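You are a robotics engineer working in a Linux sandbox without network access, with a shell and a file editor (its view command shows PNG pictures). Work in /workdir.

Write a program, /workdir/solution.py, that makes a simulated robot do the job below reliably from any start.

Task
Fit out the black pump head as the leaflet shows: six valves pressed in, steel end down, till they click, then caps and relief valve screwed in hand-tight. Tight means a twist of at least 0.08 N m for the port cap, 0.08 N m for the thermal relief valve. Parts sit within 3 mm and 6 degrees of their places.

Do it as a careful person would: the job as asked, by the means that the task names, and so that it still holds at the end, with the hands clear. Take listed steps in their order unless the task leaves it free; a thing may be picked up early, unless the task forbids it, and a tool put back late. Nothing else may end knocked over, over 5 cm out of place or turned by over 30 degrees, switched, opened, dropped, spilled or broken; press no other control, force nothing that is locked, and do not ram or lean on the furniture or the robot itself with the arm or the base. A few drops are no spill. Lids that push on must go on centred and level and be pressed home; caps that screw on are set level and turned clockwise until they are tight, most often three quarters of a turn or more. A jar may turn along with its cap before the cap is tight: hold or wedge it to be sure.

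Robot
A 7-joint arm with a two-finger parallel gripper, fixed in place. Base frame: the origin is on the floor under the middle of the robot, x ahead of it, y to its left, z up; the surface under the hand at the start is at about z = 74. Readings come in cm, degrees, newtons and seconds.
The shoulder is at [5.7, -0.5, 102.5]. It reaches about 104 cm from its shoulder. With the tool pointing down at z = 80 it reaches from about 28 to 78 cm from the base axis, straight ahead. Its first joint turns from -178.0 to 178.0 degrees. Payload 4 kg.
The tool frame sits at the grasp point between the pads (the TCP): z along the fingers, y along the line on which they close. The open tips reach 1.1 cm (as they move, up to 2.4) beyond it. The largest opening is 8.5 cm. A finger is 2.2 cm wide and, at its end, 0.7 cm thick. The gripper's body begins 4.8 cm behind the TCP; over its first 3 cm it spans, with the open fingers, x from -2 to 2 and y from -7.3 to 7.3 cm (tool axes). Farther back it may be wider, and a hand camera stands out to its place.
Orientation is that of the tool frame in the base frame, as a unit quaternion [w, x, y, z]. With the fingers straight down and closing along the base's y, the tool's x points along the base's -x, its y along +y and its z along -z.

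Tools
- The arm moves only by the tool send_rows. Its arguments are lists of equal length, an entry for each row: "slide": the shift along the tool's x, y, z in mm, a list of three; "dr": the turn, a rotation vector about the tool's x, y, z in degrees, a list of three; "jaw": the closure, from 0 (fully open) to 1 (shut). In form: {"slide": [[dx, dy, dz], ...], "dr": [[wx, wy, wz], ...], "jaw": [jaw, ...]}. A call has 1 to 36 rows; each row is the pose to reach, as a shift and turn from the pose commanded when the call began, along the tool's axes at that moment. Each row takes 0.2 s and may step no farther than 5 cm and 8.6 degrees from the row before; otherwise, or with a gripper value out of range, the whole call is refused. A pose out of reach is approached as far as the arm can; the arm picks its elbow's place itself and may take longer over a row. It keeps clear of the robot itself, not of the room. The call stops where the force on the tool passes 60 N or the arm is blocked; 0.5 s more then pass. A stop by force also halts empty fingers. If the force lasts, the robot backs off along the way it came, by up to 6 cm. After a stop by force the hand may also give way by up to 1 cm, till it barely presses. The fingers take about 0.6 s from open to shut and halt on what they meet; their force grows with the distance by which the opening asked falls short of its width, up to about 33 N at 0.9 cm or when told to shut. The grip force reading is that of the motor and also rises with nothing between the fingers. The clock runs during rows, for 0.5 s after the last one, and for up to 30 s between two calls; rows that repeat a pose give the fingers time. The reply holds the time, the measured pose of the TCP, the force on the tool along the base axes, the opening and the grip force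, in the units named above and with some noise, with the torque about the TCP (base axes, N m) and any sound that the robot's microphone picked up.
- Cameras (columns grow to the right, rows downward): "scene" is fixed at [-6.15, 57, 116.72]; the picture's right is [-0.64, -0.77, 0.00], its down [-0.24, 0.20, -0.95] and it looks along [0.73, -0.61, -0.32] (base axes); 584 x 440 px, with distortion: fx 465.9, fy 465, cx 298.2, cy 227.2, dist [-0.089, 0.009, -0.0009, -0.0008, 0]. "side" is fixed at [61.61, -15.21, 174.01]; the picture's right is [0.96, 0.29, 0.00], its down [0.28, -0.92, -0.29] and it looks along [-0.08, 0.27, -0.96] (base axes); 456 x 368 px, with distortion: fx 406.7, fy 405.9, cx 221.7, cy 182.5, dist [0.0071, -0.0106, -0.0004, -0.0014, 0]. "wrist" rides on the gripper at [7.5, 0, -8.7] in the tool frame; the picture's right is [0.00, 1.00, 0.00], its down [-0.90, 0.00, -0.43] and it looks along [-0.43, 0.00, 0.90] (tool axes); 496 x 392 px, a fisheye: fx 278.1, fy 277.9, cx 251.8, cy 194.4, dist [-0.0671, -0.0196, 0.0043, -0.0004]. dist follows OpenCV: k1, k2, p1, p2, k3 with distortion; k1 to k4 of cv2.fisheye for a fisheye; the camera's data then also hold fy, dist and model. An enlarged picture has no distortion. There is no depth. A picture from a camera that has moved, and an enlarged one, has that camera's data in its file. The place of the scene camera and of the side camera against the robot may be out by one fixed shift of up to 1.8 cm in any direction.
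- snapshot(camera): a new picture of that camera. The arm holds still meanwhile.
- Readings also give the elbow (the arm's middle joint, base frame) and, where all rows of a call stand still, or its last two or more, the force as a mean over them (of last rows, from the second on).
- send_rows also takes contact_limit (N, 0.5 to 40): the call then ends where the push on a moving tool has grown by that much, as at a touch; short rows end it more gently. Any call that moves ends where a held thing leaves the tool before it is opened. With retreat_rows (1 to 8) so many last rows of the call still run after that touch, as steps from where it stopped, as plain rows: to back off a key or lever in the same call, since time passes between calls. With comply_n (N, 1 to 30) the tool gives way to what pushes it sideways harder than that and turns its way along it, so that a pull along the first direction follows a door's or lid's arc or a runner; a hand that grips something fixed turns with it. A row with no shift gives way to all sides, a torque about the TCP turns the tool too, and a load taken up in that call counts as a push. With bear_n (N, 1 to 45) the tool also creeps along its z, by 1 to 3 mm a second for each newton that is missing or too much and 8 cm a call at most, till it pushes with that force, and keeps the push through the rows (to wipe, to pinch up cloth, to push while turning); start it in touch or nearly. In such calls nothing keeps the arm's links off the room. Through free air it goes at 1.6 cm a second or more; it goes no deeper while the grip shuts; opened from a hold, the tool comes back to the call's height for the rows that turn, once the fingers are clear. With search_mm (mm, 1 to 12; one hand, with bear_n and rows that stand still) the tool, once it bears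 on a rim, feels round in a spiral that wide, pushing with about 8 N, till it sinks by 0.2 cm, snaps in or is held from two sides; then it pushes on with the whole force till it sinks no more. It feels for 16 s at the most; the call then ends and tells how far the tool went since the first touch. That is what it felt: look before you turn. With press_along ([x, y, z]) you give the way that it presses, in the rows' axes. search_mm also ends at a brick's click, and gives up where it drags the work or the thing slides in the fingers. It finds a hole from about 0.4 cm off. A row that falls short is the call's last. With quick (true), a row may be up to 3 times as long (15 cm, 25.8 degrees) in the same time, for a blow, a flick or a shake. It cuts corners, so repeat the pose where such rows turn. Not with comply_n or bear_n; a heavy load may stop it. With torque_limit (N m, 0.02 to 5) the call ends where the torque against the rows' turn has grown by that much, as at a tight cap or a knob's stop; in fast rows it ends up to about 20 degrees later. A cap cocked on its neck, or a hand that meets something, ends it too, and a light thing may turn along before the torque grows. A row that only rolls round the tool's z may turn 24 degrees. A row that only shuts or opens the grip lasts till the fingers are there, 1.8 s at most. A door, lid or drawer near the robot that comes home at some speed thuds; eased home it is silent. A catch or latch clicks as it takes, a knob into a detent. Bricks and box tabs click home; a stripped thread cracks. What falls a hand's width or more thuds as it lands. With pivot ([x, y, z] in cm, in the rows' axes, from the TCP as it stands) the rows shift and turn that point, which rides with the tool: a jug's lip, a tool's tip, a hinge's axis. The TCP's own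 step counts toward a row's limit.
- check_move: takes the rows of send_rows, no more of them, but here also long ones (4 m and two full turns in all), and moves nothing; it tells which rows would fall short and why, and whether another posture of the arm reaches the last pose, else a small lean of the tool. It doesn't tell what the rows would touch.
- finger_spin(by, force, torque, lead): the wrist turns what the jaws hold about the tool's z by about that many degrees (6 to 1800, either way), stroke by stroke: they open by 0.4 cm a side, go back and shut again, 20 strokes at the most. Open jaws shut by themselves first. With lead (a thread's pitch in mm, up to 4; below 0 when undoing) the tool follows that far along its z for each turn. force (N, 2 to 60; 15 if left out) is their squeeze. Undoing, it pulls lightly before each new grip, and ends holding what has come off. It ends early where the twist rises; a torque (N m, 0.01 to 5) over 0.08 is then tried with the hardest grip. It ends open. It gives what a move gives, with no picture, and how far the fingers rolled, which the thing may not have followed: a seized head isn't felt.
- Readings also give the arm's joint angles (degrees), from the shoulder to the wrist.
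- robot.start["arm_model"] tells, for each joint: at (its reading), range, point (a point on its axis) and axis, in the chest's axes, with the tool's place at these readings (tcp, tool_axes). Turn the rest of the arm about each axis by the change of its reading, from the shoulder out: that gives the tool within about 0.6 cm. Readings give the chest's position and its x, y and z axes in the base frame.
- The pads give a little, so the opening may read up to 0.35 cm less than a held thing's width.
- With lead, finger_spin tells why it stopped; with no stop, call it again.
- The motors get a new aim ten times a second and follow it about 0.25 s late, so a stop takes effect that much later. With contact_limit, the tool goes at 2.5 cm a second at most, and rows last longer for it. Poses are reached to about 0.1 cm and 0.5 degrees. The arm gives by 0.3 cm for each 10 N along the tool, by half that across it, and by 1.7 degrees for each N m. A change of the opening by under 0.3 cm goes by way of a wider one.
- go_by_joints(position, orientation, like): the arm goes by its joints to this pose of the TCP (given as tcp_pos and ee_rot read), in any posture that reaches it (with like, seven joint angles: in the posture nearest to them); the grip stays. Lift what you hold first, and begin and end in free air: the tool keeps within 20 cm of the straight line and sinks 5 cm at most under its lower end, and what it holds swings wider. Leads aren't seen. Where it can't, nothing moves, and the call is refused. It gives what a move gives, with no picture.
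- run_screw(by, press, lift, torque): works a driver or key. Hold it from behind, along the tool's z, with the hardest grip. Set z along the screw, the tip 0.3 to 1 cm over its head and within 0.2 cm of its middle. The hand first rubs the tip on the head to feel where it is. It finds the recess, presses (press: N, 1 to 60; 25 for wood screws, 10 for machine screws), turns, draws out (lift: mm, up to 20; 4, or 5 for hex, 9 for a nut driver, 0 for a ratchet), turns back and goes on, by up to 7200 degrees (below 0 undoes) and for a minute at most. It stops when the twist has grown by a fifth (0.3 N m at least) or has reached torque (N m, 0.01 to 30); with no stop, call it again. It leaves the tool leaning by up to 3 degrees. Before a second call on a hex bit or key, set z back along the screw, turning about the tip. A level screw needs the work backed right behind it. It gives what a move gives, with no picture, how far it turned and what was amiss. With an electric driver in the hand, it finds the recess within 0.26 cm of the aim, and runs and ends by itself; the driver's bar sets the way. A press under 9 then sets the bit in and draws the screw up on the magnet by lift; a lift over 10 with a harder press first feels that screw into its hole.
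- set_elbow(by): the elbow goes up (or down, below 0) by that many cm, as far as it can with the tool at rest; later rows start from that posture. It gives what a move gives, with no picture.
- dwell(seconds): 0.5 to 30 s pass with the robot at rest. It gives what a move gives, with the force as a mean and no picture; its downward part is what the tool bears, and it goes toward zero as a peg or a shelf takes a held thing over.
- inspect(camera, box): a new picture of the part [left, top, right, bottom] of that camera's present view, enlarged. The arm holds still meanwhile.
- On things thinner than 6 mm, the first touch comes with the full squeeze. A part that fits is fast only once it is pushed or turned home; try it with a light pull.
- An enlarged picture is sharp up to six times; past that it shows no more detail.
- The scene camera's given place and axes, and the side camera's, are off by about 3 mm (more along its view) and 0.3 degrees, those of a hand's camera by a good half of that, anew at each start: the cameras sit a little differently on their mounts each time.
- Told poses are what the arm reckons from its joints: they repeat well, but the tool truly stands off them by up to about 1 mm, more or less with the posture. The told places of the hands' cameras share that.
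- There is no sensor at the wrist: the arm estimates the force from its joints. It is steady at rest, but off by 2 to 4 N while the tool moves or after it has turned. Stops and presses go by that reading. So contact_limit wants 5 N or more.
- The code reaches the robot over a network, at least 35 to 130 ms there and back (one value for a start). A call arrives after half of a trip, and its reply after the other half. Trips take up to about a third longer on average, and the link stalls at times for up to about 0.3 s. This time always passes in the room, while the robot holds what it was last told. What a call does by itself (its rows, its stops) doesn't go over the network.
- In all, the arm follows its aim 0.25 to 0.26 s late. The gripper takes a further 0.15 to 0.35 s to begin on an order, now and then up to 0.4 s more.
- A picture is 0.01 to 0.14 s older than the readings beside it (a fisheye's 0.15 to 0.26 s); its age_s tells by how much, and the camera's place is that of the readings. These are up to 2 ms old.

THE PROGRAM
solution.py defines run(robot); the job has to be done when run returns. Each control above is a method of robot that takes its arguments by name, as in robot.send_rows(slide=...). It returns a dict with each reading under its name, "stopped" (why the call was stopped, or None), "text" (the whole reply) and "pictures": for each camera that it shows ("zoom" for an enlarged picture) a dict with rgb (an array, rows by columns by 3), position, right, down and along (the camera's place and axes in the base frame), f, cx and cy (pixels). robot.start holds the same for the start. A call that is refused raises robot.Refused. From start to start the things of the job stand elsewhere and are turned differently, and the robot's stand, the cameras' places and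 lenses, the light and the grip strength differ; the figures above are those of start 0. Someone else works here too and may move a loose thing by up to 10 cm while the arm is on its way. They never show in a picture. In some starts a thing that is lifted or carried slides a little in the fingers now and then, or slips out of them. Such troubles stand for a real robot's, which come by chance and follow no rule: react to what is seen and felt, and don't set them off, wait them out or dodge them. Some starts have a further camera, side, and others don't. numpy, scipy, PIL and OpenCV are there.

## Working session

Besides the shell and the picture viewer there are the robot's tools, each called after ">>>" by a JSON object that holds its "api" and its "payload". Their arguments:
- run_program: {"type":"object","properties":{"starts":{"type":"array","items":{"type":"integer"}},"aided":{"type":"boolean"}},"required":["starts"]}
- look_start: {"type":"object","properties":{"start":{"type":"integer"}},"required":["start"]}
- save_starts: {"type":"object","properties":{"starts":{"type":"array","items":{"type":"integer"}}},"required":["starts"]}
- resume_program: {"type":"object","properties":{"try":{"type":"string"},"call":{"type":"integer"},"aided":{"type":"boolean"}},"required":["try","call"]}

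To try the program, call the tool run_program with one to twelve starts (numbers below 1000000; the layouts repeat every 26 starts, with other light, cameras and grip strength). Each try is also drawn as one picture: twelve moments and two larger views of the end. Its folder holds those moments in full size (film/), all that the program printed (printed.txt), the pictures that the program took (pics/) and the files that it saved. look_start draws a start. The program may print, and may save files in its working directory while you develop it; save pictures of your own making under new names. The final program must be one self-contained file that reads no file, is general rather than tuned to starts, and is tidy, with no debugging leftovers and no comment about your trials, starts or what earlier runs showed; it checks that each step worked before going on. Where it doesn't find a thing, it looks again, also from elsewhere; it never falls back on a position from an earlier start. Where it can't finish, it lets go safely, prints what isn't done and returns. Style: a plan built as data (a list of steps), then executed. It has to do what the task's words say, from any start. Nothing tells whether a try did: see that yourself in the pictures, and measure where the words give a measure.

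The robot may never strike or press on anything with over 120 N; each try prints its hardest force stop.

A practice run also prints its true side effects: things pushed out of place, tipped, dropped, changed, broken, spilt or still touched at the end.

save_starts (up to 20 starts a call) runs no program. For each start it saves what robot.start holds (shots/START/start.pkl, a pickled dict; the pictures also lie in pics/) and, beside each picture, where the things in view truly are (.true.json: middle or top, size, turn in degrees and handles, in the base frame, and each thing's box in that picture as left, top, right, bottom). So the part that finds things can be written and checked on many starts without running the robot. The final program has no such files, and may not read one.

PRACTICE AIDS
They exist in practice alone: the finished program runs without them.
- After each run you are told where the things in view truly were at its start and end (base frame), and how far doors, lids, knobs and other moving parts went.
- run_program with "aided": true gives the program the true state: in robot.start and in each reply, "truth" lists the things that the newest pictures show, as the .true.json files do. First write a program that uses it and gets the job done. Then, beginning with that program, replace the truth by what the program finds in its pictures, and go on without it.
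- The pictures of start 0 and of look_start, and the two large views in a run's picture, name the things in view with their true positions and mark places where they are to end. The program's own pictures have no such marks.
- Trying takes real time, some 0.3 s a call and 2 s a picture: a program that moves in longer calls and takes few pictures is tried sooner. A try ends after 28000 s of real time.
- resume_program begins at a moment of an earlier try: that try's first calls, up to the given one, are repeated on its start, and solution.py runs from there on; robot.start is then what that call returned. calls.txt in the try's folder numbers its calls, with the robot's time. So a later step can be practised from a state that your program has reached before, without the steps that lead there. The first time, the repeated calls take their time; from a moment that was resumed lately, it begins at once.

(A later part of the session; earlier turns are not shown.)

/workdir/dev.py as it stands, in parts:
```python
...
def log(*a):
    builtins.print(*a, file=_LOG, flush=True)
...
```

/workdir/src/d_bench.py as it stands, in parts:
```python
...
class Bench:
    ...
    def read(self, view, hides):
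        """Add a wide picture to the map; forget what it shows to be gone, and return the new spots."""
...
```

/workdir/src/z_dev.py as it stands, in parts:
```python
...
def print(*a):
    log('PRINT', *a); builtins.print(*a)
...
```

```bash
cd /workdir; cat > blk.py <<'E'
import sys,re
txt=open(f'runs/{sys.argv[1]}/log.txt').read()
full='-q' in sys.argv; nocalls='-n' in sys.argv
for i,blk in enumerate(txt.split('== ')):
    if (i and blk.startswith(tuple(a for a in sys.argv[2:] if a[0]!='-'))) or (i==0 and 'pre' in sys.argv):
        for l in blk.split('\n'):
            if nocalls and l.startswith('  #') and 'stopped' not in l and 'heard' not in l and 'spin' not in l: continue
            if not full: l=re.sub(r' q=\[[^]]*\]','',l)
            l=l.replace("; the commanded pose now lies on the row's line",'').replace('send_rows','').replace("'contact_limit': ",'cl').replace('stopped in row','stop')
            l=re.sub(r'CONTACT.*?(\[|$)',r'CONTACT \1',l)
            print(l[:250])
E
python blk.py 011_start7 pre -n | cut -c1-200 | head -50; python blk.py 011_start7 'valve 0' 'cap 4'
```

```text
> find_head ()
> measure_head ([53.85, -24.14, 270.0],79.80)
> feel ([53.98, -21.57],79.80,6,1.20)
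  #11 {cl6} t=30.4 p=[53.98, -21.57, 82.2] F=[-2.2, -0.2, 2.0] w=0.0 g=19.5 stop 7: CONTACT 
< feel 79.85 T:check valve [57.9, -11.3, 75.2] tilt 0 yaw 36.0
HEAD [53.972728016949155, -23.871452541687024, 269.9319769214938] [0.17116610252756334, 0.08640194115442322, -0.10946575574198242, 0.0010244237845773252, -0.00016588334381452795, -0.000491259562647767
< measure_head True 
> survey ()
< recognise None [71.97, -57.87, 75.25] T:plunger nut [65.2, -52.1, 74.6] tilt 0 yaw 95.0 v0.34/0.66 c0.30/0.04 r0.17/0.10
< recognise None [65.57, -56.67, 75.25] T:plunger nut [65.2, -52.1, 74.6] tilt 0 yaw 95.0 v0.21/0.26 c0.14/0.18 r0.10/0.24
< recognise None [58.77, -52.47, 75.25] T:ceramic plu [59.2, -51.7, 75.5] tilt 0 yaw 95.0 v0.34/0.66 c0.15/0.06 r0.20/0.00
< recognise None [70.37, -52.47, 75.25] T:plunger nut [65.2, -52.1, 74.6] tilt 0 yaw 95.0 v0.23/0.74 c0.15/0.19 r0.15/0.17
< recognise None [73.37, -52.47, 75.25] T:plunger nut [65.2, -52.1, 74.6] tilt 0 yaw 95.0 v0.22/0.73 c0.20/0.22 r0.14/0.21
< recognise None [65.57, -51.27, 75.25] T:plunger nut [65.2, -52.1, 74.6] tilt 0 yaw 95.0 v0.19/0.24 c0.12/0.15 r0.12/0.00
< recognise None [80.17, -47.67, 75.25] T:port cap [68.2, -45.7, 75.1] tilt 0 yaw 46.0 v0.11/0.78 c0.08/0.44 r0.13/0.19
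< recognise None [68.37, -46.27, 75.25] T:port cap [68.2, -45.7, 75.1] tilt 0 yaw 46.0 v0.20/0.71 c0.69/0.32 r0.21/0.24
< recognise <cap [61.95, -44.86, 75.15] tilt 0 az 0 x 16> [62.57, -45.87, 75.25] T:port cap [61.8, -44.9, 75.1] tilt 0 yaw 16.0 v0.17/0.64 c0.70/0.67 r0.26/0.39
< recognise <cap [61.96, -44.86, 75.15] tilt 0 az 0 x 16> [61.97, -44.27, 75.25] T:port cap [61.8, -44.9, 75.1] tilt 0 yaw 16.0 v0.16/0.64 c0.70/0.64 r0.23/0.39
< recognise None [82.17, -41.07, 75.25] T:port cap [68.7, -35.4, 75.1] tilt 0 yaw 91.0 v0.44/0.24 c0.27/0.19 r0.30/0.02
< recognise <cap [68.91, -35.36, 75.15] tilt 0 az 0 x 32> [68.77, -35.07, 75.25] T:port cap [68.7, -35.4, 75.1] tilt 0 yaw 91.0 v0.25/0.80 c0.79/0.60 r0.30/0.25
< recognise <valve [70.95, -8.84, 75.25] tilt 0 az 0 x 1> [71.57, -9.07, 75.25] T:check valve [70.7, -8.9, 75.2] tilt 0 yaw 146.0 v0.73/0.63 c0.16/0.00 r0.30/0.00
< recognise None [78.57, -22.27, 75.25] T:check valve [70.7, -8.9, 75.2] tilt 0 yaw 146.0 v0.17/0.81 c0.25/0.00 r0.14/0.00
< recognise <relief [45.89, -13.12, 76.2] tilt 0 az 0 x 12> [46.57, -13.27, 75.25] T:thermal rel [45.6, -13.2, 76.1] tilt 0 yaw 42.0 v0.22/0.25 c0.19/0.47 r0.70/0.86
< recognise <valve [58.06, -11.19, 75.25] tilt 0 az 0 x 2> [57.97, -11.27, 75.25] T:check valve [57.9, -11.3, 75.2] tilt 0 yaw 36.0 v0.84/0.74 c0.29/0.04 r0.44/0.00
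< recognise <valve [51.53, -8.87, 75.25] tilt 0 az 0 x 0> [51.57, -9.07, 75.25] T:check valve [51.3, -9.0, 75.2] tilt 0 yaw -84.0 v0.73/0.69 c0.21/0.00 r0.27/0.00
< recognise None [76.37, -8.07, 75.25] T:check valve [70.7, -8.9, 75.2] tilt 0 yaw 146.0 v0.13/0.85 c0.14/0.00 r0.12/0.00
< recognise <valve [59.49, -6.64, 75.25] tilt 0 az 0 x -0> [59.37, -6.47, 75.25] T:check valve [59.3, -6.7, 75.2] tilt 0 yaw -139.0 v0.85/0.73 c0.27/0.00 r0.40/0.00
< recognise <valve [66.38, -2.95, 75.25] tilt 0 az 0 x 0> [66.37, -2.87, 75.25] T:check valve [66.2, -3.1, 75.2] tilt 0 yaw -21.0 v0.74/0.74 c0.20/0.00 r0.35/0.00
< recognise None [81.17, -0.27, 75.25] T:check valve [70.7, -8.9, 75.2] tilt 0 yaw 146.0 v0.08/0.77 c0.10/0.00 r0.07/0.00
< recognise <cap [41.96, -19.21, 75.15] tilt 0 az 0 x 38> [42.77, -19.67, 75.25] T:port cap [41.8, -19.3, 75.1] tilt 0 yaw 38.0 v0.19/0.30 c0.69/0.87 r0.18/0.42
< recognise <valve [36.69, -33.11, 75.25] tilt 0 az 0 x 0> [36.77, -32.67, 75.25] T:check valve [36.5, -33.2, 75.2] tilt 0 yaw 137.0 v0.68/0.75 c0.19/0.11 r0.32/0.01
< recognise <cap [42.85, -31.65, 75.15] tilt 0 az 0 x 12> [42.77, -31.87, 75.25] T:port cap [42.7, -31.7, 75.1] tilt 0 yaw -168.0 v0.25/0.71 c0.74/0.68 r0.22/0.39
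< recognise None [22.37, -12.67, 75.25] T:port cap [41.8, -19.3, 75.1] tilt 0 yaw 38.0 v0.12/0.79 c0.07/0.00 r0.07/0.38
< recognise None [22.17, -4.07, 75.25] T:port cap [41.8, -19.3, 75.1] tilt 0 yaw 38.0 v0.17/0.78 c0.14/0.28 r0.05/0.61
< recognise None [23.57, -1.07, 75.25] T:thermal rel [45.6, -13.2, 76.1] tilt 0 yaw 42.0 v0.04/0.77 c0.01/0.56 r0.03/0.33
< recognise None [23.57, -47.27, 75.25] T:check valve [36.5, -33.2, 75.2] tilt 0 yaw 137.0 v0.03/0.72 c0.09/0.39 r0.07/0.35
< recognise <cap [54.67, -39.99, 75.15] tilt 0 az 0 x 45> [54.77, -39.67, 75.25] T:port cap [54.4, -40.0, 75.1] tilt 0 yaw 106.0 v0.22/0.55 c0.72/0.67 r0.21/0.33
< recognise None [22.57, -24.27, 75.25] T:check valve [36.5, -33.2, 75.2] tilt 0 yaw 137.0 v0.10/0.78 c0.10/0.00 r0.08/0.39
< recognise None [52.57, -63.07, 75.25] T:ceramic plu [59.2, -57.5, 75.5] tilt 0 yaw 138.0 v0.43/0.52 c0.21/0.00 r0.30/0.12
< recognise None [58.97, -62.47, 75.25] T:ceramic plu [59.2, -57.5, 75.5] tilt 0 yaw 138.0 v0.34/0.69 c0.14/0.05 r0.23/0.00
< recognise None [59.77, -58.07, 75.25] T:ceramic plu [59.2, -57.5, 75.5] tilt 0 yaw 138.0 v0.35/0.72 c0.16/0.08 r0.20/0.00
< recognise None [53.17, -57.67, 75.25] T:oil seal [52.5, -52.1, 74.4] tilt 0 yaw 95.0 v0.40/0.54 c0.22/0.00 r0.34/0.09
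< recognise None [52.57, -51.87, 75.25] T:oil seal [52.5, -52.1, 74.4] tilt 0 yaw 95.0 v0.47/0.59 c0.24/0.01 r0.41/0.04
< survey None None[72.0, -57.9] None[65.6, -56.7] None[58.8, -52.5] None[70.4, -52.5] None[73.4, -52.5] None[65.6, -51.3] None[80.2, -47.7] None[68.4, -46.3] cap[62.0, -44.9] cap[68.9, -35.4] valve[71

valve 0
> fit (valve 0)
< locate <valve [58.06, -11.19, 75.25] tilt 0 az 0 x 2> 
> take (<valve [58.06, -11.19, 75.25] tilt 0 az 0 x 2>)
< standing_grip ([58.06, -11.19, 75.3],-2.13,0) 
  #60  t=57.8 p=[58.03, -11.17, 81.34] F=[-1.2, 0.0, 0.2] w=2.81 g=0.1  
< recognise <valve [58.03, -11.2, 75.25] tilt 0 az 0 x 1> [58.06, -11.19, 75.25] T:check valve [57.9, -11.3, 75.2] tilt 0 yaw 36.0 v0.89/0.65
> grip (<valve [58.03, -11.2, 75.25] tilt 0 az 0 x 1>,[58.03, -11.2, 75.3],-2.13,0)
  #62  t=58.8 p=[58.04, -11.17, 81.37] F=[-0.9, 0.0, 0.1] w=2.81 g=0.1  
  #63 {cl8} t=61.0 p=[58.01, -11.21, 77.66] F=[0.4, -1.4, 1.0] w=2.81 g=0.0  
  #64  t=62.6 p=[58.02, -11.21, 77.65] F=[0.5, -1.1, 0.9] w=1.65 g=25.7  
> set_in (0)
> carry ([56.48, -19.27, 79.85],-45.07,0.00,2.00)
  #65  t=65.7 p=[56.52, -19.23, 85.44] F=[0.6, -1.1, -0.6] w=1.65 g=25.9  
< carry [56.47, -19.27, 81.1] 
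> measure_grip ()
< measure_grip None [-0.11, -0.12, -0.01][-0.01, 0.0, -1.0]T:check valve [56.4, -19.2, 83.0] tilt 1 yaw -7.0 v0.72/0.62 v0.71/0.62 v0.71/0.62
  #67  t=67.3 p=[56.5, -19.5, 83.81] F=[-0.4, 0.1, -0.2] w=1.65 g=25.7  
  #68  t=68.2 p=[56.41, -19.38, 83.76] F=[0.6, -0.2, -0.7] w=1.65 g=25.9  
  #69  t=69.0 p=[56.6, -19.42, 83.77] F=[-0.7, -0.5, -0.6] w=1.65 g=25.7  
  #70  t=69.8 p=[56.48, -19.48, 83.76] F=[-0.2, -0.8, -0.6] w=1.65 g=26.2  
  #71 {cl7} t=71.8 p=[56.39, -19.48, 82.25] F=[-0.1, 0.1, 0.4] w=1.65 g=25.1  
  #72  t=73.0 p=[56.39, -19.48, 82.26] F=[-0.3, 0.2, 0.0] w=2.43 g=0.1  
< set_in None T:check valve [56.3, -19.4, 79.6] tilt 0 yaw -5.0
> press (valve 0)
> feel ([56.48, -19.27, 79.85],80.75,14)
  #73  t=74.0 p=[56.35, -19.38, 83.95] F=[-0.4, -0.2, 0.0] w=2.43 g=0.1  
  #74  t=75.2 p=[56.35, -19.38, 83.86] F=[-0.4, 0.0, 0.7] w=0.0 g=19.2  
  #75 {cl14} t=77.6 p=[56.4, -19.41, 83.12] F=[-0.6, 0.2, 1.2] w=0.0 g=16.0 stop 7: CONTACT ['heard: snap']
< feel 80.77 T:check valve [56.3, -19.4, 79.5] tilt 0 yaw -5.0
  #76  t=78.4 p=[56.36, -19.38, 84.31] F=[0.8, 0.5, -0.4] w=0.0 g=19.6  
< press None T:check valve [56.3, -19.4, 79.5] tilt 0 yaw -5.0

cap 4
> fit (cap 4)
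< locate <cap [61.95, -44.86, 75.15] tilt 0 az 0 x 16> 
> take (<cap [61.95, -44.86, 75.15] tilt 0 az 0 x 16>)
< standing_grip ([61.95, -44.86, 75.25],-14.06,5) 
  #298  t=738.6 p=[61.71, -44.84, 81.4] F=[-0.3, 0.7, 0.0] w=3.81 g=0.0  
< recognise <cap [61.94, -44.83, 75.15] tilt 0 az 0 x 15> [61.95, -44.86, 75.15] T:port cap [61.8, -44.9, 75.1] tilt 0 yaw 16.0 c0.88/0.92
> grip (<cap [61.94, -44.83, 75.15] tilt 0 az 0 x 15>,[61.94, -44.83, 75.25],-14.74,5)
  #300  t=739.9 p=[61.66, -44.97, 81.44] F=[1.3, 0.5, 0.2] w=3.81 g=0.0  
  #301 {cl8} t=742.1 p=[61.65, -44.93, 77.63] F=[-1.1, -0.6, 0.2] w=3.81 g=0.1  
  #302  t=743.5 p=[61.65, -44.92, 77.6] F=[-1.0, -0.5, 0.2] w=2.67 g=25.7  
> set_in (4)
> carry ([51.47, -23.87, 79.85],-45.07,5.00,2.00)
  #303  t=747.0 p=[51.16, -23.73, 85.41] F=[-1.5, -0.3, -0.8] w=2.67 g=25.6  
< carry [51.33, -23.93, 81.06] 
> measure_grip ()
< measure_grip None [-0.02, -0.15, 0.09][0.09, 0.0, -1.0]T:port cap [51.2, -23.9, 82.9] tilt 0 yaw -15.0 c0.90/0.86 c0.90/0.86 c0.90/0.86
  #305  t=748.5 p=[51.21, -23.83, 84.73] F=[-0.8, 0.5, -1.6] w=2.67 g=25.5  
  #306 {cl7} t=751.1 p=[51.19, -23.87, 83.0] F=[1.1, -0.8, 1.0] w=2.67 g=25.4 stop 9: CONTACT 
  #307  t=752.4 p=[51.18, -23.85, 82.99] F=[0.9, -0.5, 0.7] w=3.43 g=0.0  
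< set_in None T:check valve [51.3, -24.0, 79.5] tilt 0 yaw 111.0
> screw (cap 4)
  #308  t=753.8 p=[51.36, -23.96, 83.42] F=[-0.2, -1.4, -0.2] w=3.83 g=0.0  
  #309 {cl8} t=754.6 p=[51.36, -23.95, 83.43] F=[0.1, 0.0, 0.0] w=3.83 g=0.0  
  #310 finger_spin{'by': 1260, 'force': 20, 'torque': 0.2, 'lead': 1.5} t=817.6 p=[51.31, -23.92, 83.11] F=[1.0, 0.6, 1.6] w=4.13 g=0.1  ['fingers rolled: 900.0', 'strokes: 6']
  #311  t=818.5 p=[51.23, -23.92, 84.89] F=[2.2, -1.1, 0.3] w=4.13 g=0.0  
  #312  t=821.5 p=[51.25, -23.9, 84.84] F=[0.4, 0.6, 1.7] w=4.13 g=0.0  
  #313  t=824.5 p=[51.29, -23.9, 84.86] F=[-0.5, -0.1, -0.5] w=4.13 g=0.0  
> feel ([51.47, -23.87, 79.85],81.35,6)
  #314  t=825.3 p=[51.33, -23.99, 84.53] F=[-1.1, 0.3, 0.9] w=4.13 g=0.0  
  #315  t=826.7 p=[51.33, -23.98, 84.52] F=[-1.3, 0.4, 0.9] w=0.0 g=14.8  
  #316 {cl6} t=828.8 p=[51.35, -24.0, 83.65] F=[0.8, -0.3, -0.4] w=0.0 g=14.7 stop 7: CONTACT 
< feel 81.30 T:port cap [51.3, -24.0, 80.1] tilt 0 yaw 165.0
  #317  t=829.6 p=[51.35, -23.97, 84.49] F=[0.5, 0.1, -1.1] w=0.0 g=14.5  
  #318  t=830.9 p=[51.35, -23.98, 84.47] F=[1.2, 0.0, -1.0] w=3.81 g=0.2  
  #319 {cl8} t=832.3 p=[51.35, -23.92, 82.97] F=[-0.5, 0.1, 0.3] w=3.81 g=0.2  
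  #320 finger_spin{'by': 1260, 'force': 20, 'torque': 0.2, 'lead': 1.5} t=858.8 p=[51.35, -23.96, 83.08] F=[-0.2, -0.8, 1.1] w=4.13 g=0.0 the twist at the wrist rose to the torque asked for ['fingers rolled: 181.0', 'strokes: 4']
  #321  t=859.6 p=[51.31, -23.94, 84.46] F=[0.2, -0.3, -0.7] w=4.13 g=0.0  
  #322  t=860.5 p=[51.31, -23.96, 84.42] F=[0.1, -0.1, -0.6] w=4.13 g=0.0  
> feel ([51.47, -23.87, 79.85],81.00,6)
  #323  t=861.3 p=[51.34, -23.99, 84.16] F=[0.0, 0.3, 1.0] w=4.13 g=0.1  
  #324  t=862.5 p=[51.34, -23.98, 84.17] F=[-0.1, 0.2, 0.9] w=0.0 g=14.8  
  #325 {cl6} t=864.2 p=[51.36, -23.99, 83.57] F=[-1.1, -0.6, 0.4] w=0.0 g=14.7 stop 5: CONTACT 
< feel 81.22 T:port cap [51.3, -24.0, 80.1] tilt 0 yaw -15.0
  #326  t=865.0 p=[51.35, -23.95, 84.34] F=[-1.0, -0.8, -1.4] w=0.0 g=15.0  
< screw None T:port cap [51.3, -24.0, 80.1] tilt 0 yaw -15.0
```

```bash
cd /workdir && python blk.py 011_start10 'relief' -n | head -60 | cut -c1-220; python blk.py 011_start7 'relief' -n | tail -22| cut -c1-220
```

```text
relief 6
> fit (relief 6)
< locate <relief [65.23, -12.89, 76.2] tilt 0 az 0 x 20> 
> take (<relief [65.23, -12.89, 76.2] tilt 0 az 0 x 20>)
< standing_grip ([65.23, -12.89, 76.35],-12.27,0) 
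< recognise <relief [65.21, -12.85, 76.2] tilt 0 az 0 x 19> [65.23, -12.89, 76.2] T:thermal rel [65.3, -12.7, 76.1] tilt 0 yaw -71.0 r0.90/0.89
> grip (<relief [65.21, -12.85, 76.2] tilt 0 az 0 x 19>,[65.21, -12.85, 76.35],-12.27,0)
> set_in (6)
> carry ([60.4, -24.09, 79.85],-44.75,0.00,2.00)
< carry [60.62, -24.02, 82.16] 
> measure_grip ()
< measure_grip None [-0.02, 0.19, 0.18][-0.0, 0.0, -1.0]T:thermal rel [60.6, -24.0, 84.0] tilt 1 yaw -103.0 r0.71/0.81 r0.66/0.83 r0.64/0.83
< set_in None T:thermal rel [60.5, -24.0, 81.5] tilt 0 yaw -103.0
> screw (relief 6)
  #421 finger_spin{'by': 1260, 'force': 20, 'torque': 0.2, 'lead': 1.5} t=1150.6 p=[60.51, -23.96, 84.65] F=[-1.6, -0.7, 0.8] w=2.61 g=0.0  ['fingers rolled: 890.0', 'strokes: 6']
> feel ([60.4, -24.09, 79.85],83.40,6)
  #426 {cl6} t=1160.5 p=[60.53, -23.95, 85.68] F=[-1.0, -0.6, 4.0] w=0.0 g=11.4 stop 6: CONTACT 
< feel 83.33 T:thermal rel [60.5, -24.0, 81.1] tilt 0 yaw 87.0
  #430 finger_spin{'by': 1260, 'force': 20, 'torque': 0.2, 'lead': 1.5} t=1192.4 p=[60.51, -24.0, 84.47] F=[2.6, 1.6, 0.7] w=2.61 g=0.1 it turns too hard, or the strokes slip, at about 0.18 N m ['fingers rolled: 177.0', 
> feel ([60.4, -24.09, 79.85],83.03,6)
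  #435 {cl6} t=1198.0 p=[60.47, -23.98, 85.61] F=[0.5, -0.4, 1.3] w=0.0 g=16.8 stop 6: CONTACT 
< feel 83.26 T:thermal rel [60.5, -24.0, 81.1] tilt 0 yaw -103.0
  #439 finger_spin{'by': 1260, 'force': 20, 'torque': 0.2, 'lead': 1.5} t=1232.0 p=[60.51, -23.99, 84.52] F=[-0.6, 0.9, -0.9] w=2.61 g=0.1 it turns too hard, or the strokes slip, at about 0.19 N m ['fingers rolled: 177.0
> feel ([60.4, -24.09, 79.85],82.96,6)
  #444 {cl6} t=1237.4 p=[60.48, -23.92, 85.59] F=[0.5, 0.2, 1.1] w=0.0 g=17.1 stop 5: CONTACT 
< feel 83.24 T:thermal rel [60.5, -24.0, 81.1] tilt 0 yaw -103.0
  #448 finger_spin{'by': 1260, 'force': 20, 'torque': 0.2, 'lead': 1.5} t=1270.5 p=[60.44, -23.89, 84.53] F=[0.1, 0.6, 0.4] w=2.61 g=0.2 it turns too hard, or the strokes slip, at about 0.19 N m ['fingers rolled: 177.0',
> feel ([60.4, -24.09, 79.85],82.94,6)
  #453 {cl6} t=1276.2 p=[60.5, -23.95, 85.59] F=[0.6, 0.1, 1.6] w=0.0 g=16.9 stop 5: CONTACT 
< feel 83.24 T:thermal rel [60.5, -24.0, 81.1] tilt 0 yaw -103.0
! screw Trouble('the thermal relief valve did not screw home')
PRINT thermal relief valve 7: the thermal relief valve did not screw home; looking again
> recover ()
> clear_away ()
> survey ()
< recognise None [74.5, -11.72, 75.25] T:thermal rel [60.5, -24.0, 81.1] tilt 0 yaw -103.0 v0.18/0.74 c0.17/0.12 r0.16/0.00
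< recognise None [75.3, -0.12, 75.25] T:check valve [56.3, -19.4, 79.5] tilt 0 yaw -111.0 v0.09/0.79 c0.13/0.00 r0.07/0.00
< recognise None [22.5, -8.12, 75.25] T:check valve [51.3, -19.4, 79.5] tilt 0 yaw -137.0 v0.10/0.70 c0.10/0.25 r0.06/0.61
< recognise None [26.3, 0.28, 75.25] T:check valve [51.3, -19.4, 79.5] tilt 0 yaw -137.0 v0.09/0.77 c0.09/0.27 r0.05/0.23
< recognise None [32.9, 0.28, 75.25] T:check valve [51.3, -19.4, 79.5] tilt 0 yaw -137.0 v0.22/0.80 c0.13/0.01 r0.16/0.00
< recognise None [21.9, -21.52, 75.25] T:check valve [51.3, -19.4, 79.5] tilt 0 yaw -137.0 v0.18/0.80 c0.21/0.01 r0.18/0.00
< recognise None [22.1, -19.52, 75.25] T:check valve [51.3, -19.4, 79.5] tilt 0 yaw -137.0 v0.17/0.80 c0.23/0.00 r0.19/0.00
< recognise None [22.3, -10.32, 75.25] T:check valve [51.3, -19.4, 79.5] tilt 0 yaw -137.0 v0.11/0.77 c0.08/0.31 r0.10/0.03
< recognise None [77.1, -25.72, 75.25] T:valve leafl [86.9, -30.9, 87.3] tilt 0 yaw -82.0 v0.17/0.87 c0.20/0.00 r0.16/0.00
< recognise None [82.3, -0.92, 75.25] T:check valve [56.3, -19.4, 79.5] tilt 0 yaw -111.0 v0.08/0.74 c0.12/0.00 r0.08/0.00
< survey None None[71.9, -58.1] None[65.5, -56.9] None[58.7, -52.7] None[70.3, -52.7] None[72.1, -51.7] None[65.1, -51.5] None[78.7, -47.7] None[23.1, -1.3] None[23.3, -47.7] None[52.3, -63.3] None[59.3, -58.3] None[52.3
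> examine (<None [74.5, -11.72, 75.25] tilt 0 az 0 x 0>)
< recognise None [74.5, -11.72, 75.25] T:thermal rel [60.5, -24.0, 81.1] tilt 0 yaw -103.0 v0.13/0.60 v0.10/0.78 c0.10/0.00 c0.22/0.00 c0.24/0.00 c0.27/0.00 c0.07/0.00 r0.07/0.00 r0.14/0.00 r0.13/0.00 r0.14/0.00 r0.09/0.
> examine (<None [82.3, -0.92, 75.25] tilt 0 az 0 x 0>)
< recognise None [82.3, -0.92, 75.25] T:check valve [56.3, -19.4, 79.5] tilt 0 yaw -111.0 v0.17/0.63 v0.10/0.81 c0.12/0.00 c0.21/0.00 c0.20/0.00 c0.17/0.00 c0.07/0.00 r0.09/0.00 r0.08/0.00 r0.08/0.00 r0.08/0.00 r0.07/0.0
> examine (<None [52.9, -51.92, 75.25] tilt 0 az 0 x 0>)
< recognise <valve [52.6, -52.42, 75.01] tilt 178 az -140 x 180> [52.9, -51.92, 75.25] T:oil seal [52.5, -52.1, 74.4] tilt 0 yaw 95.0 v0.39/0.58 v0.65/0.66 c0.22/0.00 c0.20/0.01 c0.19/0.01 c0.19/0.01 c0.30/0.00 r0.55/0.0
> examine (<None [58.7, -52.72, 75.25] tilt 0 az 0 x 0>)
< recognise None [58.7, -52.72, 75.25] T:ceramic plu [59.2, -51.7, 75.5] tilt 0 yaw 95.0 v0.21/0.47 v0.42/0.65 c0.15/0.04 c0.13/0.05 c0.14/0.06 c0.11/0.05 c0.08/0.00 r0.26/0.02 r0.10/0.02 r0.10/0.02 r0.10/0.02 r0.33/0.09
> examine (<None [65.1, -51.52, 75.25] tilt 0 az 0 x 0>)
< recognise None [65.1, -51.52, 75.25] T:plunger nut [65.2, -52.1, 74.6] tilt 0 yaw 95.0 v0.16/0.35 v0.18/0.14 c0.11/0.13 c0.11/0.18 c0.12/0.14 c0.12/0.10 c0.07/0.03 r0.14/0.00 r0.09/0.13 r0.06/0.29 r0.05/0.26 r0.17/0.20
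> examine (<None [70.3, -52.72, 75.25] tilt 0 az 0 x 0>)
< recognise None [70.3, -52.72, 75.25] T:inlet strai [71.7, -55.9, 76.3] tilt 0 yaw -90.0 v0.27/0.58 v0.19/0.88 c0.18/0.00 c0.21/0.02 c0.17/0.03 c0.19/0.00 c0.14/0.00 r0.25/0.00 r0.15/0.01 r0.16/0.01 r0.18/0.03 r0.21/0.0
> examine (<None [72.1, -51.72, 75.25] tilt 0 az 0 x 0>)
< recognise None [72.1, -51.72, 75.25] T:inlet strai [71.7, -55.9, 76.3] tilt 0 yaw -90.0 v0.32/0.57 v0.25/0.85 c0.17/0.00 c0.21/0.03 c0.20/0.06 c0.21/0.04 c0.19/0.00 r0.22/0.00 r0.16/0.01 r0.15/0.01 r0.16/0.03 r0.22/0.0
< standing_grip ([45.89, -13.12, 76.35],-18.21,0) 
< recognise <relief [45.83, -13.14, 76.2] tilt 0 az 0 x 12> [45.89, -13.12, 76.2] T:thermal rel [45.6, -13.2, 76.1] tilt 0 yaw 42.0 r0.90/0.87
> grip (<relief [45.83, -13.14, 76.2] tilt 0 az 0 x 12>,[45.83, -13.14, 76.35],-18.21,0)
> set_in (6)
> carry ([60.67, -23.88, 79.85],-45.07,0.00,2.00)
< carry [60.57, -24.02, 82.18] 
> measure_grip ()
< measure_grip None [-0.14, -0.15, 0.27][-0.01, -0.0, -1.0]T:thermal rel [60.4, -24.0, 84.0] tilt 1 yaw 16.0 r0.72/0.77 r0.72/0.78 r0.72/0.77
< set_in None T:thermal rel [60.5, -24.0, 81.5] tilt 0 yaw 16.0
> screw (relief 6)
  #378 finger_spin{'by': 1260, 'force': 20, 'torque': 0.2, 'lead': 1.5} t=1086.2 p=[60.52, -23.95, 84.65] F=[0.9, 0.0, 1.3] w=2.59 g=0.0  ['fingers rolled: 880.0', 'strokes: 6']
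> feel ([60.67, -23.88, 79.85],83.40,6)
  #383 {cl6} t=1096.0 p=[60.54, -23.96, 85.72] F=[-1.7, 0.3, -0.3] w=0.0 g=21.0 stop 7: CONTACT 
< feel 83.37 T:thermal rel [60.5, -24.0, 81.1] tilt 0 yaw -145.0
  #387 finger_spin{'by': 1260, 'force': 20, 'torque': 0.2, 'lead': 1.5} t=1133.8 p=[60.51, -23.97, 84.53] F=[1.7, 0.0, 0.5] w=2.59 g=0.1 the twist at the wrist rose to the torque asked for ['fingers rolled: 299.0', 'stro
> feel ([60.67, -23.88, 79.85],83.07,6)
  #392 {cl6} t=1142.9 p=[60.56, -23.99, 85.64] F=[-0.6, 0.4, 2.4] w=0.0 g=21.2 stop 5: CONTACT 
< feel 83.29 T:thermal rel [60.5, -24.0, 81.1] tilt 0 yaw 16.0
< screw None T:thermal rel [60.5, -24.0, 81.1] tilt 0 yaw 16.0
> clear_away ()
PRINT All parts are fitted.
Traceback (most recent call last):
  File "/workdir/blk.py", line 11, in <module>
    print(l[:250])
    ~~~~~^^^^^^^^^
BrokenPipeError: [Errno 32] Broken pipe
```

```bash
cd /workdir && ls && wc -l src/*.py && cat mk.sh && cat src/a_base.py
```

```text
L.py
arm.py
base.py
blk.py
dev.py
heads.pkl
lay.py
ld.py
mk.sh
mont.py
old
pics
plan.py
runs
shape.py
shots
solution.py
src
start0
t8.py
v
  211 src/a_base.py
  170 src/b_shape.py
  126 src/c_arm.py
  116 src/d_bench.py
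  420 src/e_job.py
   56 src/z_dev.py
 1099 total
#!/bin/bash
# ./mk.sh        -> final file;  ./mk.sh dev [extra.py] -> with logging
cd /workdir
if [ "$1" = dev ]; then shift; cat src/[a-e]_*.py dev.py src/z_dev.py "$@" > solution.py; else cat src/[a-e]_*.py > solution.py; fi
python -c "import ast;ast.parse(open('solution.py').read())"
"""Fit out the pump head: press in six valves, then screw in six caps and the relief valve.

Lengths are in cm and angles in degrees. Everything is found with the hand's camera: the head by its
port rings, the loose parts by matching their outlines.
"""
from collections import namedtuple

import cv2
import numpy as np
from scipy.fft import irfft2, next_fast_len, rfft2
from scipy.ndimage import distance_transform_edt, gaussian_filter1d, map_coordinates, maximum_filter
from scipy.optimize import least_squares, minimize
from scipy.spatial.transform import Rotation

Step = namedtuple('Step', 'kind port fastening')
PLAN = ([Step('valve', port, 'press') for port in range(6)]
        + [Step('cap', port, 'screw') for port in range(6)]
        + [Step('relief', 6, 'screw')])

# depth: how far the fingers reach down a standing part; station: height of the grip on a fallen one;
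# sink: its foot under the rim once set in; stand: its top over the rim once home.
Kind = namedtuple('Kind', 'name depth station opening sink stand')
KINDS = {'valve': Kind('valve', 1.15, 1.6, 2.8, 1.4, 0.9),
         'cap': Kind('port cap', 1.1, 1.6, 3.8, 0.4, 1.35),
         'relief': Kind('thermal relief valve', 2.0, 3.5, 2.8, 0.45, 3.38)}
TIGHT = 0.2  # N m

# The pump head in its own frame: ports, rings round them, and blocks as (middle, half size, top).
PORTS = np.array([[-4.6, 2.5], [0, 2.5], [4.6, 2.5], [-4.6, -2.5], [0, -2.5], [4.6, -2.5], [0, 6.7]])
RING_OUTER = np.array([1.731] * 6 + [1.265])
RING_INNER = np.array([1.385] * 6 + [0.805])
RIM = 5.8
BLOCKS = (((0, 0), (6.9, 4.8), RIM), ((0, 6.0), (1.7, 2.4), RIM), ((0, 0), (9.2, 1.5), 3.8),
          ((0, 0), (6.0, 5.4), 2.6), ((0, 1.7), (8.8, 7.3), 1.0))

BENCH_GUESS = 74.0
TIP = 2.35  # from the TCP to the tips of nearly shut fingers
WRIST = 33.3  # from the tips back to the wrist
ARM_SPAN = 71.3  # from the shoulder to the wrist
UP = np.array([0.0, 0.0, 1.0])


# ---------------------------------------------------------------- geometry

def turn(axis, degrees):
    return Rotation.from_rotvec(np.radians(degrees) * np.asarray(axis, float)).as_matrix()


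def heading(degrees):
    a = np.radians(degrees)
    return np.stack([np.cos(a), np.sin(a)], -1)


def azimuth(v):
    return np.degrees(np.arctan2(v[1], v[0]))


def wrap(degrees, period=360.0):
    return (degrees + period / 2) % period - period / 2


def unit(v):
    return v / np.maximum(np.linalg.norm(v, axis=-1, keepdims=True), 1e-9)


def apart(a, b):
    """Level distance."""
    return np.linalg.norm(a[..., :2] - b[..., :2], axis=-1)


def at_height(xy, z):
    xy = np.asarray(xy, float)[..., :2]
    return np.concatenate([xy, np.full(xy.shape[:-1] + (1,), float(z))], -1)


def grid(centre, half, step):
    u = np.arange(-round(half / step), round(half / step) + 1) * step
    return np.stack(np.meshgrid(centre[0] + u, centre[1] + u), -1)


def hand_down(yaw, lean=0.0):
    """Fingers down, the camera toward `yaw`, the tips leaning that way by `lean`."""
    return turn(UP, yaw) @ turn([0, 1, 0], -lean) @ np.diag([1.0, -1.0, -1.0])


def hand_outline(width):
    """Points on the outside of the hand and wrist, from the fingertips along the tool's axes."""
    h = width / 2
    rows = [(1.1, h, 0), (1.1, h + 0.7, 0), (0.7, h + 1.35, 0.5), (1.1, h + 0.7, 1.9), (0.7, h + 1.4, 2.3),
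            (1.4, h + 1.9, 3.7), (1.4, h + 3.3, 4.2), (1.6, h + 4.0, 6.3), (2.0, 7.0, 9.3), (2.0, 2.0, 7.1)]
    points = [(i * x, j * y, -back) for x, y, back in rows for i in (-1, -0.5, 0, 0.5, 1) for j in (-1, 1)]
    points += [(x, y, -back) for y in (-1.7, 0, 1.7)
               for x, back in ((-5.4, 9.8), (-3.7, 11.8), (6.5, 11.7), (9.0, 10.6), (9.8, 12.8), (7.7, 15.8))]
    points += [(*4.7 * heading(a), -back) for a in range(0, 360, 45) for back in range(14, 36, 3)]
    return np.array(points)


def block_gap(sideways, above):
    """Distance to an upright block, from the distances to its side and its top."""
    return np.where((sideways > 0) & (above > 0), np.hypot(sideways, above), np.maximum(sideways, above))


# ---------------------------------------------------------------- pictures

class View:
    """A picture with its camera, which sits off its told place by `mount`."""

    def __init__(self, picture, mount=np.zeros(6)):
        self.picture = picture
        self.rgb = picture['rgb']
        told = np.array([picture['right'], picture['down'], picture['along']], float).T
        self.axes = told @ Rotation.from_rotvec(mount[3:]).as_matrix()
        self.eye = np.asarray(picture['position'], float) + told @ mount[:3]

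    def project(self, points):
        p = self.picture
        c = (np.asarray(points, float) - self.eye) @ self.axes
        if p.get('model') == 'fisheye':
            r = np.hypot(c[..., 0], c[..., 1]) + 1e-9
            t = np.minimum(np.arctan2(r, c[..., 2]), 1.45)
            scale = t * np.polyval([*p['dist'][::-1], 1.0], t * t) / r
        else:
            scale = 1 / np.maximum(c[..., 2], 1e-3)
        return np.stack([p['cx'] + p['f'] * c[..., 0] * scale,
                         p['cy'] + p.get('fy', p['f']) * c[..., 1] * scale], -1)

    def on_plane(self, pixels, z):
        """Where pixels of an enlarged picture lie at height z."""
        p = self.picture
        rays = at_height((pixels - [p['cx'], p['cy']]) / p['f'], 1) @ self.axes.T
        return (self.eye + rays * ((z - self.eye[2]) / rays[..., 2:]))[..., :2]

    def sample(self, points):
        """The colours at a two-dimensional array of points."""
        return cv2.remap(self.rgb.astype(np.float32), self.project(points).astype(np.float32), None,
                         cv2.INTER_LINEAR, borderMode=cv2.BORDER_REPLICATE)

    def sees(self, points, margin=2):
        pixels = self.project(points)
        inside = (pixels > margin) & (pixels < np.array(self.rgb.shape[1::-1]) - 1 - margin)
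        return inside.all(-1) & (unit(points - self.eye) @ self.axes[:, 2] > 0.5)


# ---------------------------------------------------------------- finding the head

def port_places(head):
    return head[:2] + PORTS @ turn(UP, head[2])[:2, :2].T


def head_pattern(yaw, step):
    """Weights for bright rings on a black body, and for that body alone."""
    d = np.linalg.norm(grid((0, 0), 8.6, step)[..., None, :] - port_places(np.array([0, 0, yaw])), axis=-1)
    ring = ((d > RING_INNER) & (d < RING_OUTER)).any(-1)
    gap = (d - RING_OUTER).min(-1)
    body = (gap > 0.1) & (gap < 0.42)
    return (ring / ring.sum() - body / body.sum()).astype(np.float32), (body / body.sum()).astype(np.float32)


def spot_head(view, centre, half, heights, yaws, step):
    """The best match of the seven port rings: (score, [x, y, yaw], rim height)."""
    xy = grid(centre, half, step)
    patterns = [head_pattern(yaw, step) for yaw in yaws]
    best = (-1.0, None, None)
    for z in heights:
        points = at_height(xy, z)
        seen = view.sees(points)
        light = np.log(view.sample(points).max(-1) + 12)
        typical = np.percentile(light[seen], 75)
        light[~seen] = typical
        ridge = cv2.morphologyEx(light, cv2.MORPH_TOPHAT, np.ones((2 * round(0.4 / step) + 1,) * 2)).clip(0, 0.4)
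        dark = np.clip(typical - light, 0, 0.7)
        for yaw, (rings, body) in zip(yaws, patterns):
            score = cv2.filter2D(ridge, -1, rings) * cv2.filter2D(dark, -1, body) / 0.28
            i = np.unravel_index(score.argmax(), score.shape)
            if score[i] > best[0]:
                best = (float(score[i]), np.array([*xy[i], yaw]), z)
    return best


def ring_edge(view, centre, z, radius):
    """Pixels of the sharpest step from bright to dark near a level circle."""
    radii = radius + np.linspace(-0.22, 0.22, 41)
    points = at_height(centre + radii[:, None, None] * heading(np.arange(0, 360, 5)), z)
    light = np.log(view.sample(points).mean(-1) + 10)
    best = gaussian_filter1d(light, 2.3, axis=0, order=1, mode='nearest').argmin(0)
    good = (best > 0) & (best < 40) & view.sees(points[20])
    return view.project(points[best, np.arange(72)])[good]


def ring_edges(view, head, z):
    """Edge pixels of each port ring, starting from a rough pose of the head."""
    _, head, z = spot_head(view, head[:2], 12, z + np.arange(-1.2, 1.3, 0.3), head[2] + np.arange(-3, 3.1, 1.5), 0.1)
    return [ring_edge(view, centre, z, radius) for centre, radius in zip(port_places(head), RING_OUTER)]


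def fit_head(views, edges, head, z):
    """The head's pose and the camera's error on its mount, with the share of edges that agree."""
    def misfit(x):
        out = []
        for view, rings in zip(views, edges):
            view = View(view.picture, x[3:])
            out += [apart(view.on_plane(pixels, z), centre) - radius
                    for pixels, centre, radius in zip(rings, port_places(x[:3]), RING_OUTER)]
        return np.concatenate(out)

    spread = np.array([0.2, 0.2, 0.5, 0.003, 0.003, 0.003])
    x = least_squares(lambda x: np.r_[misfit(x) / 0.03, 3 * x[3:] / spread], np.r_[head, np.zeros(6)],
                      loss='soft_l1', x_scale='jac').x
    return x[:3], x[3:], np.sum(np.abs(misfit(x)) < 0.06) / (72 * len(PORTS) * len(views))
```

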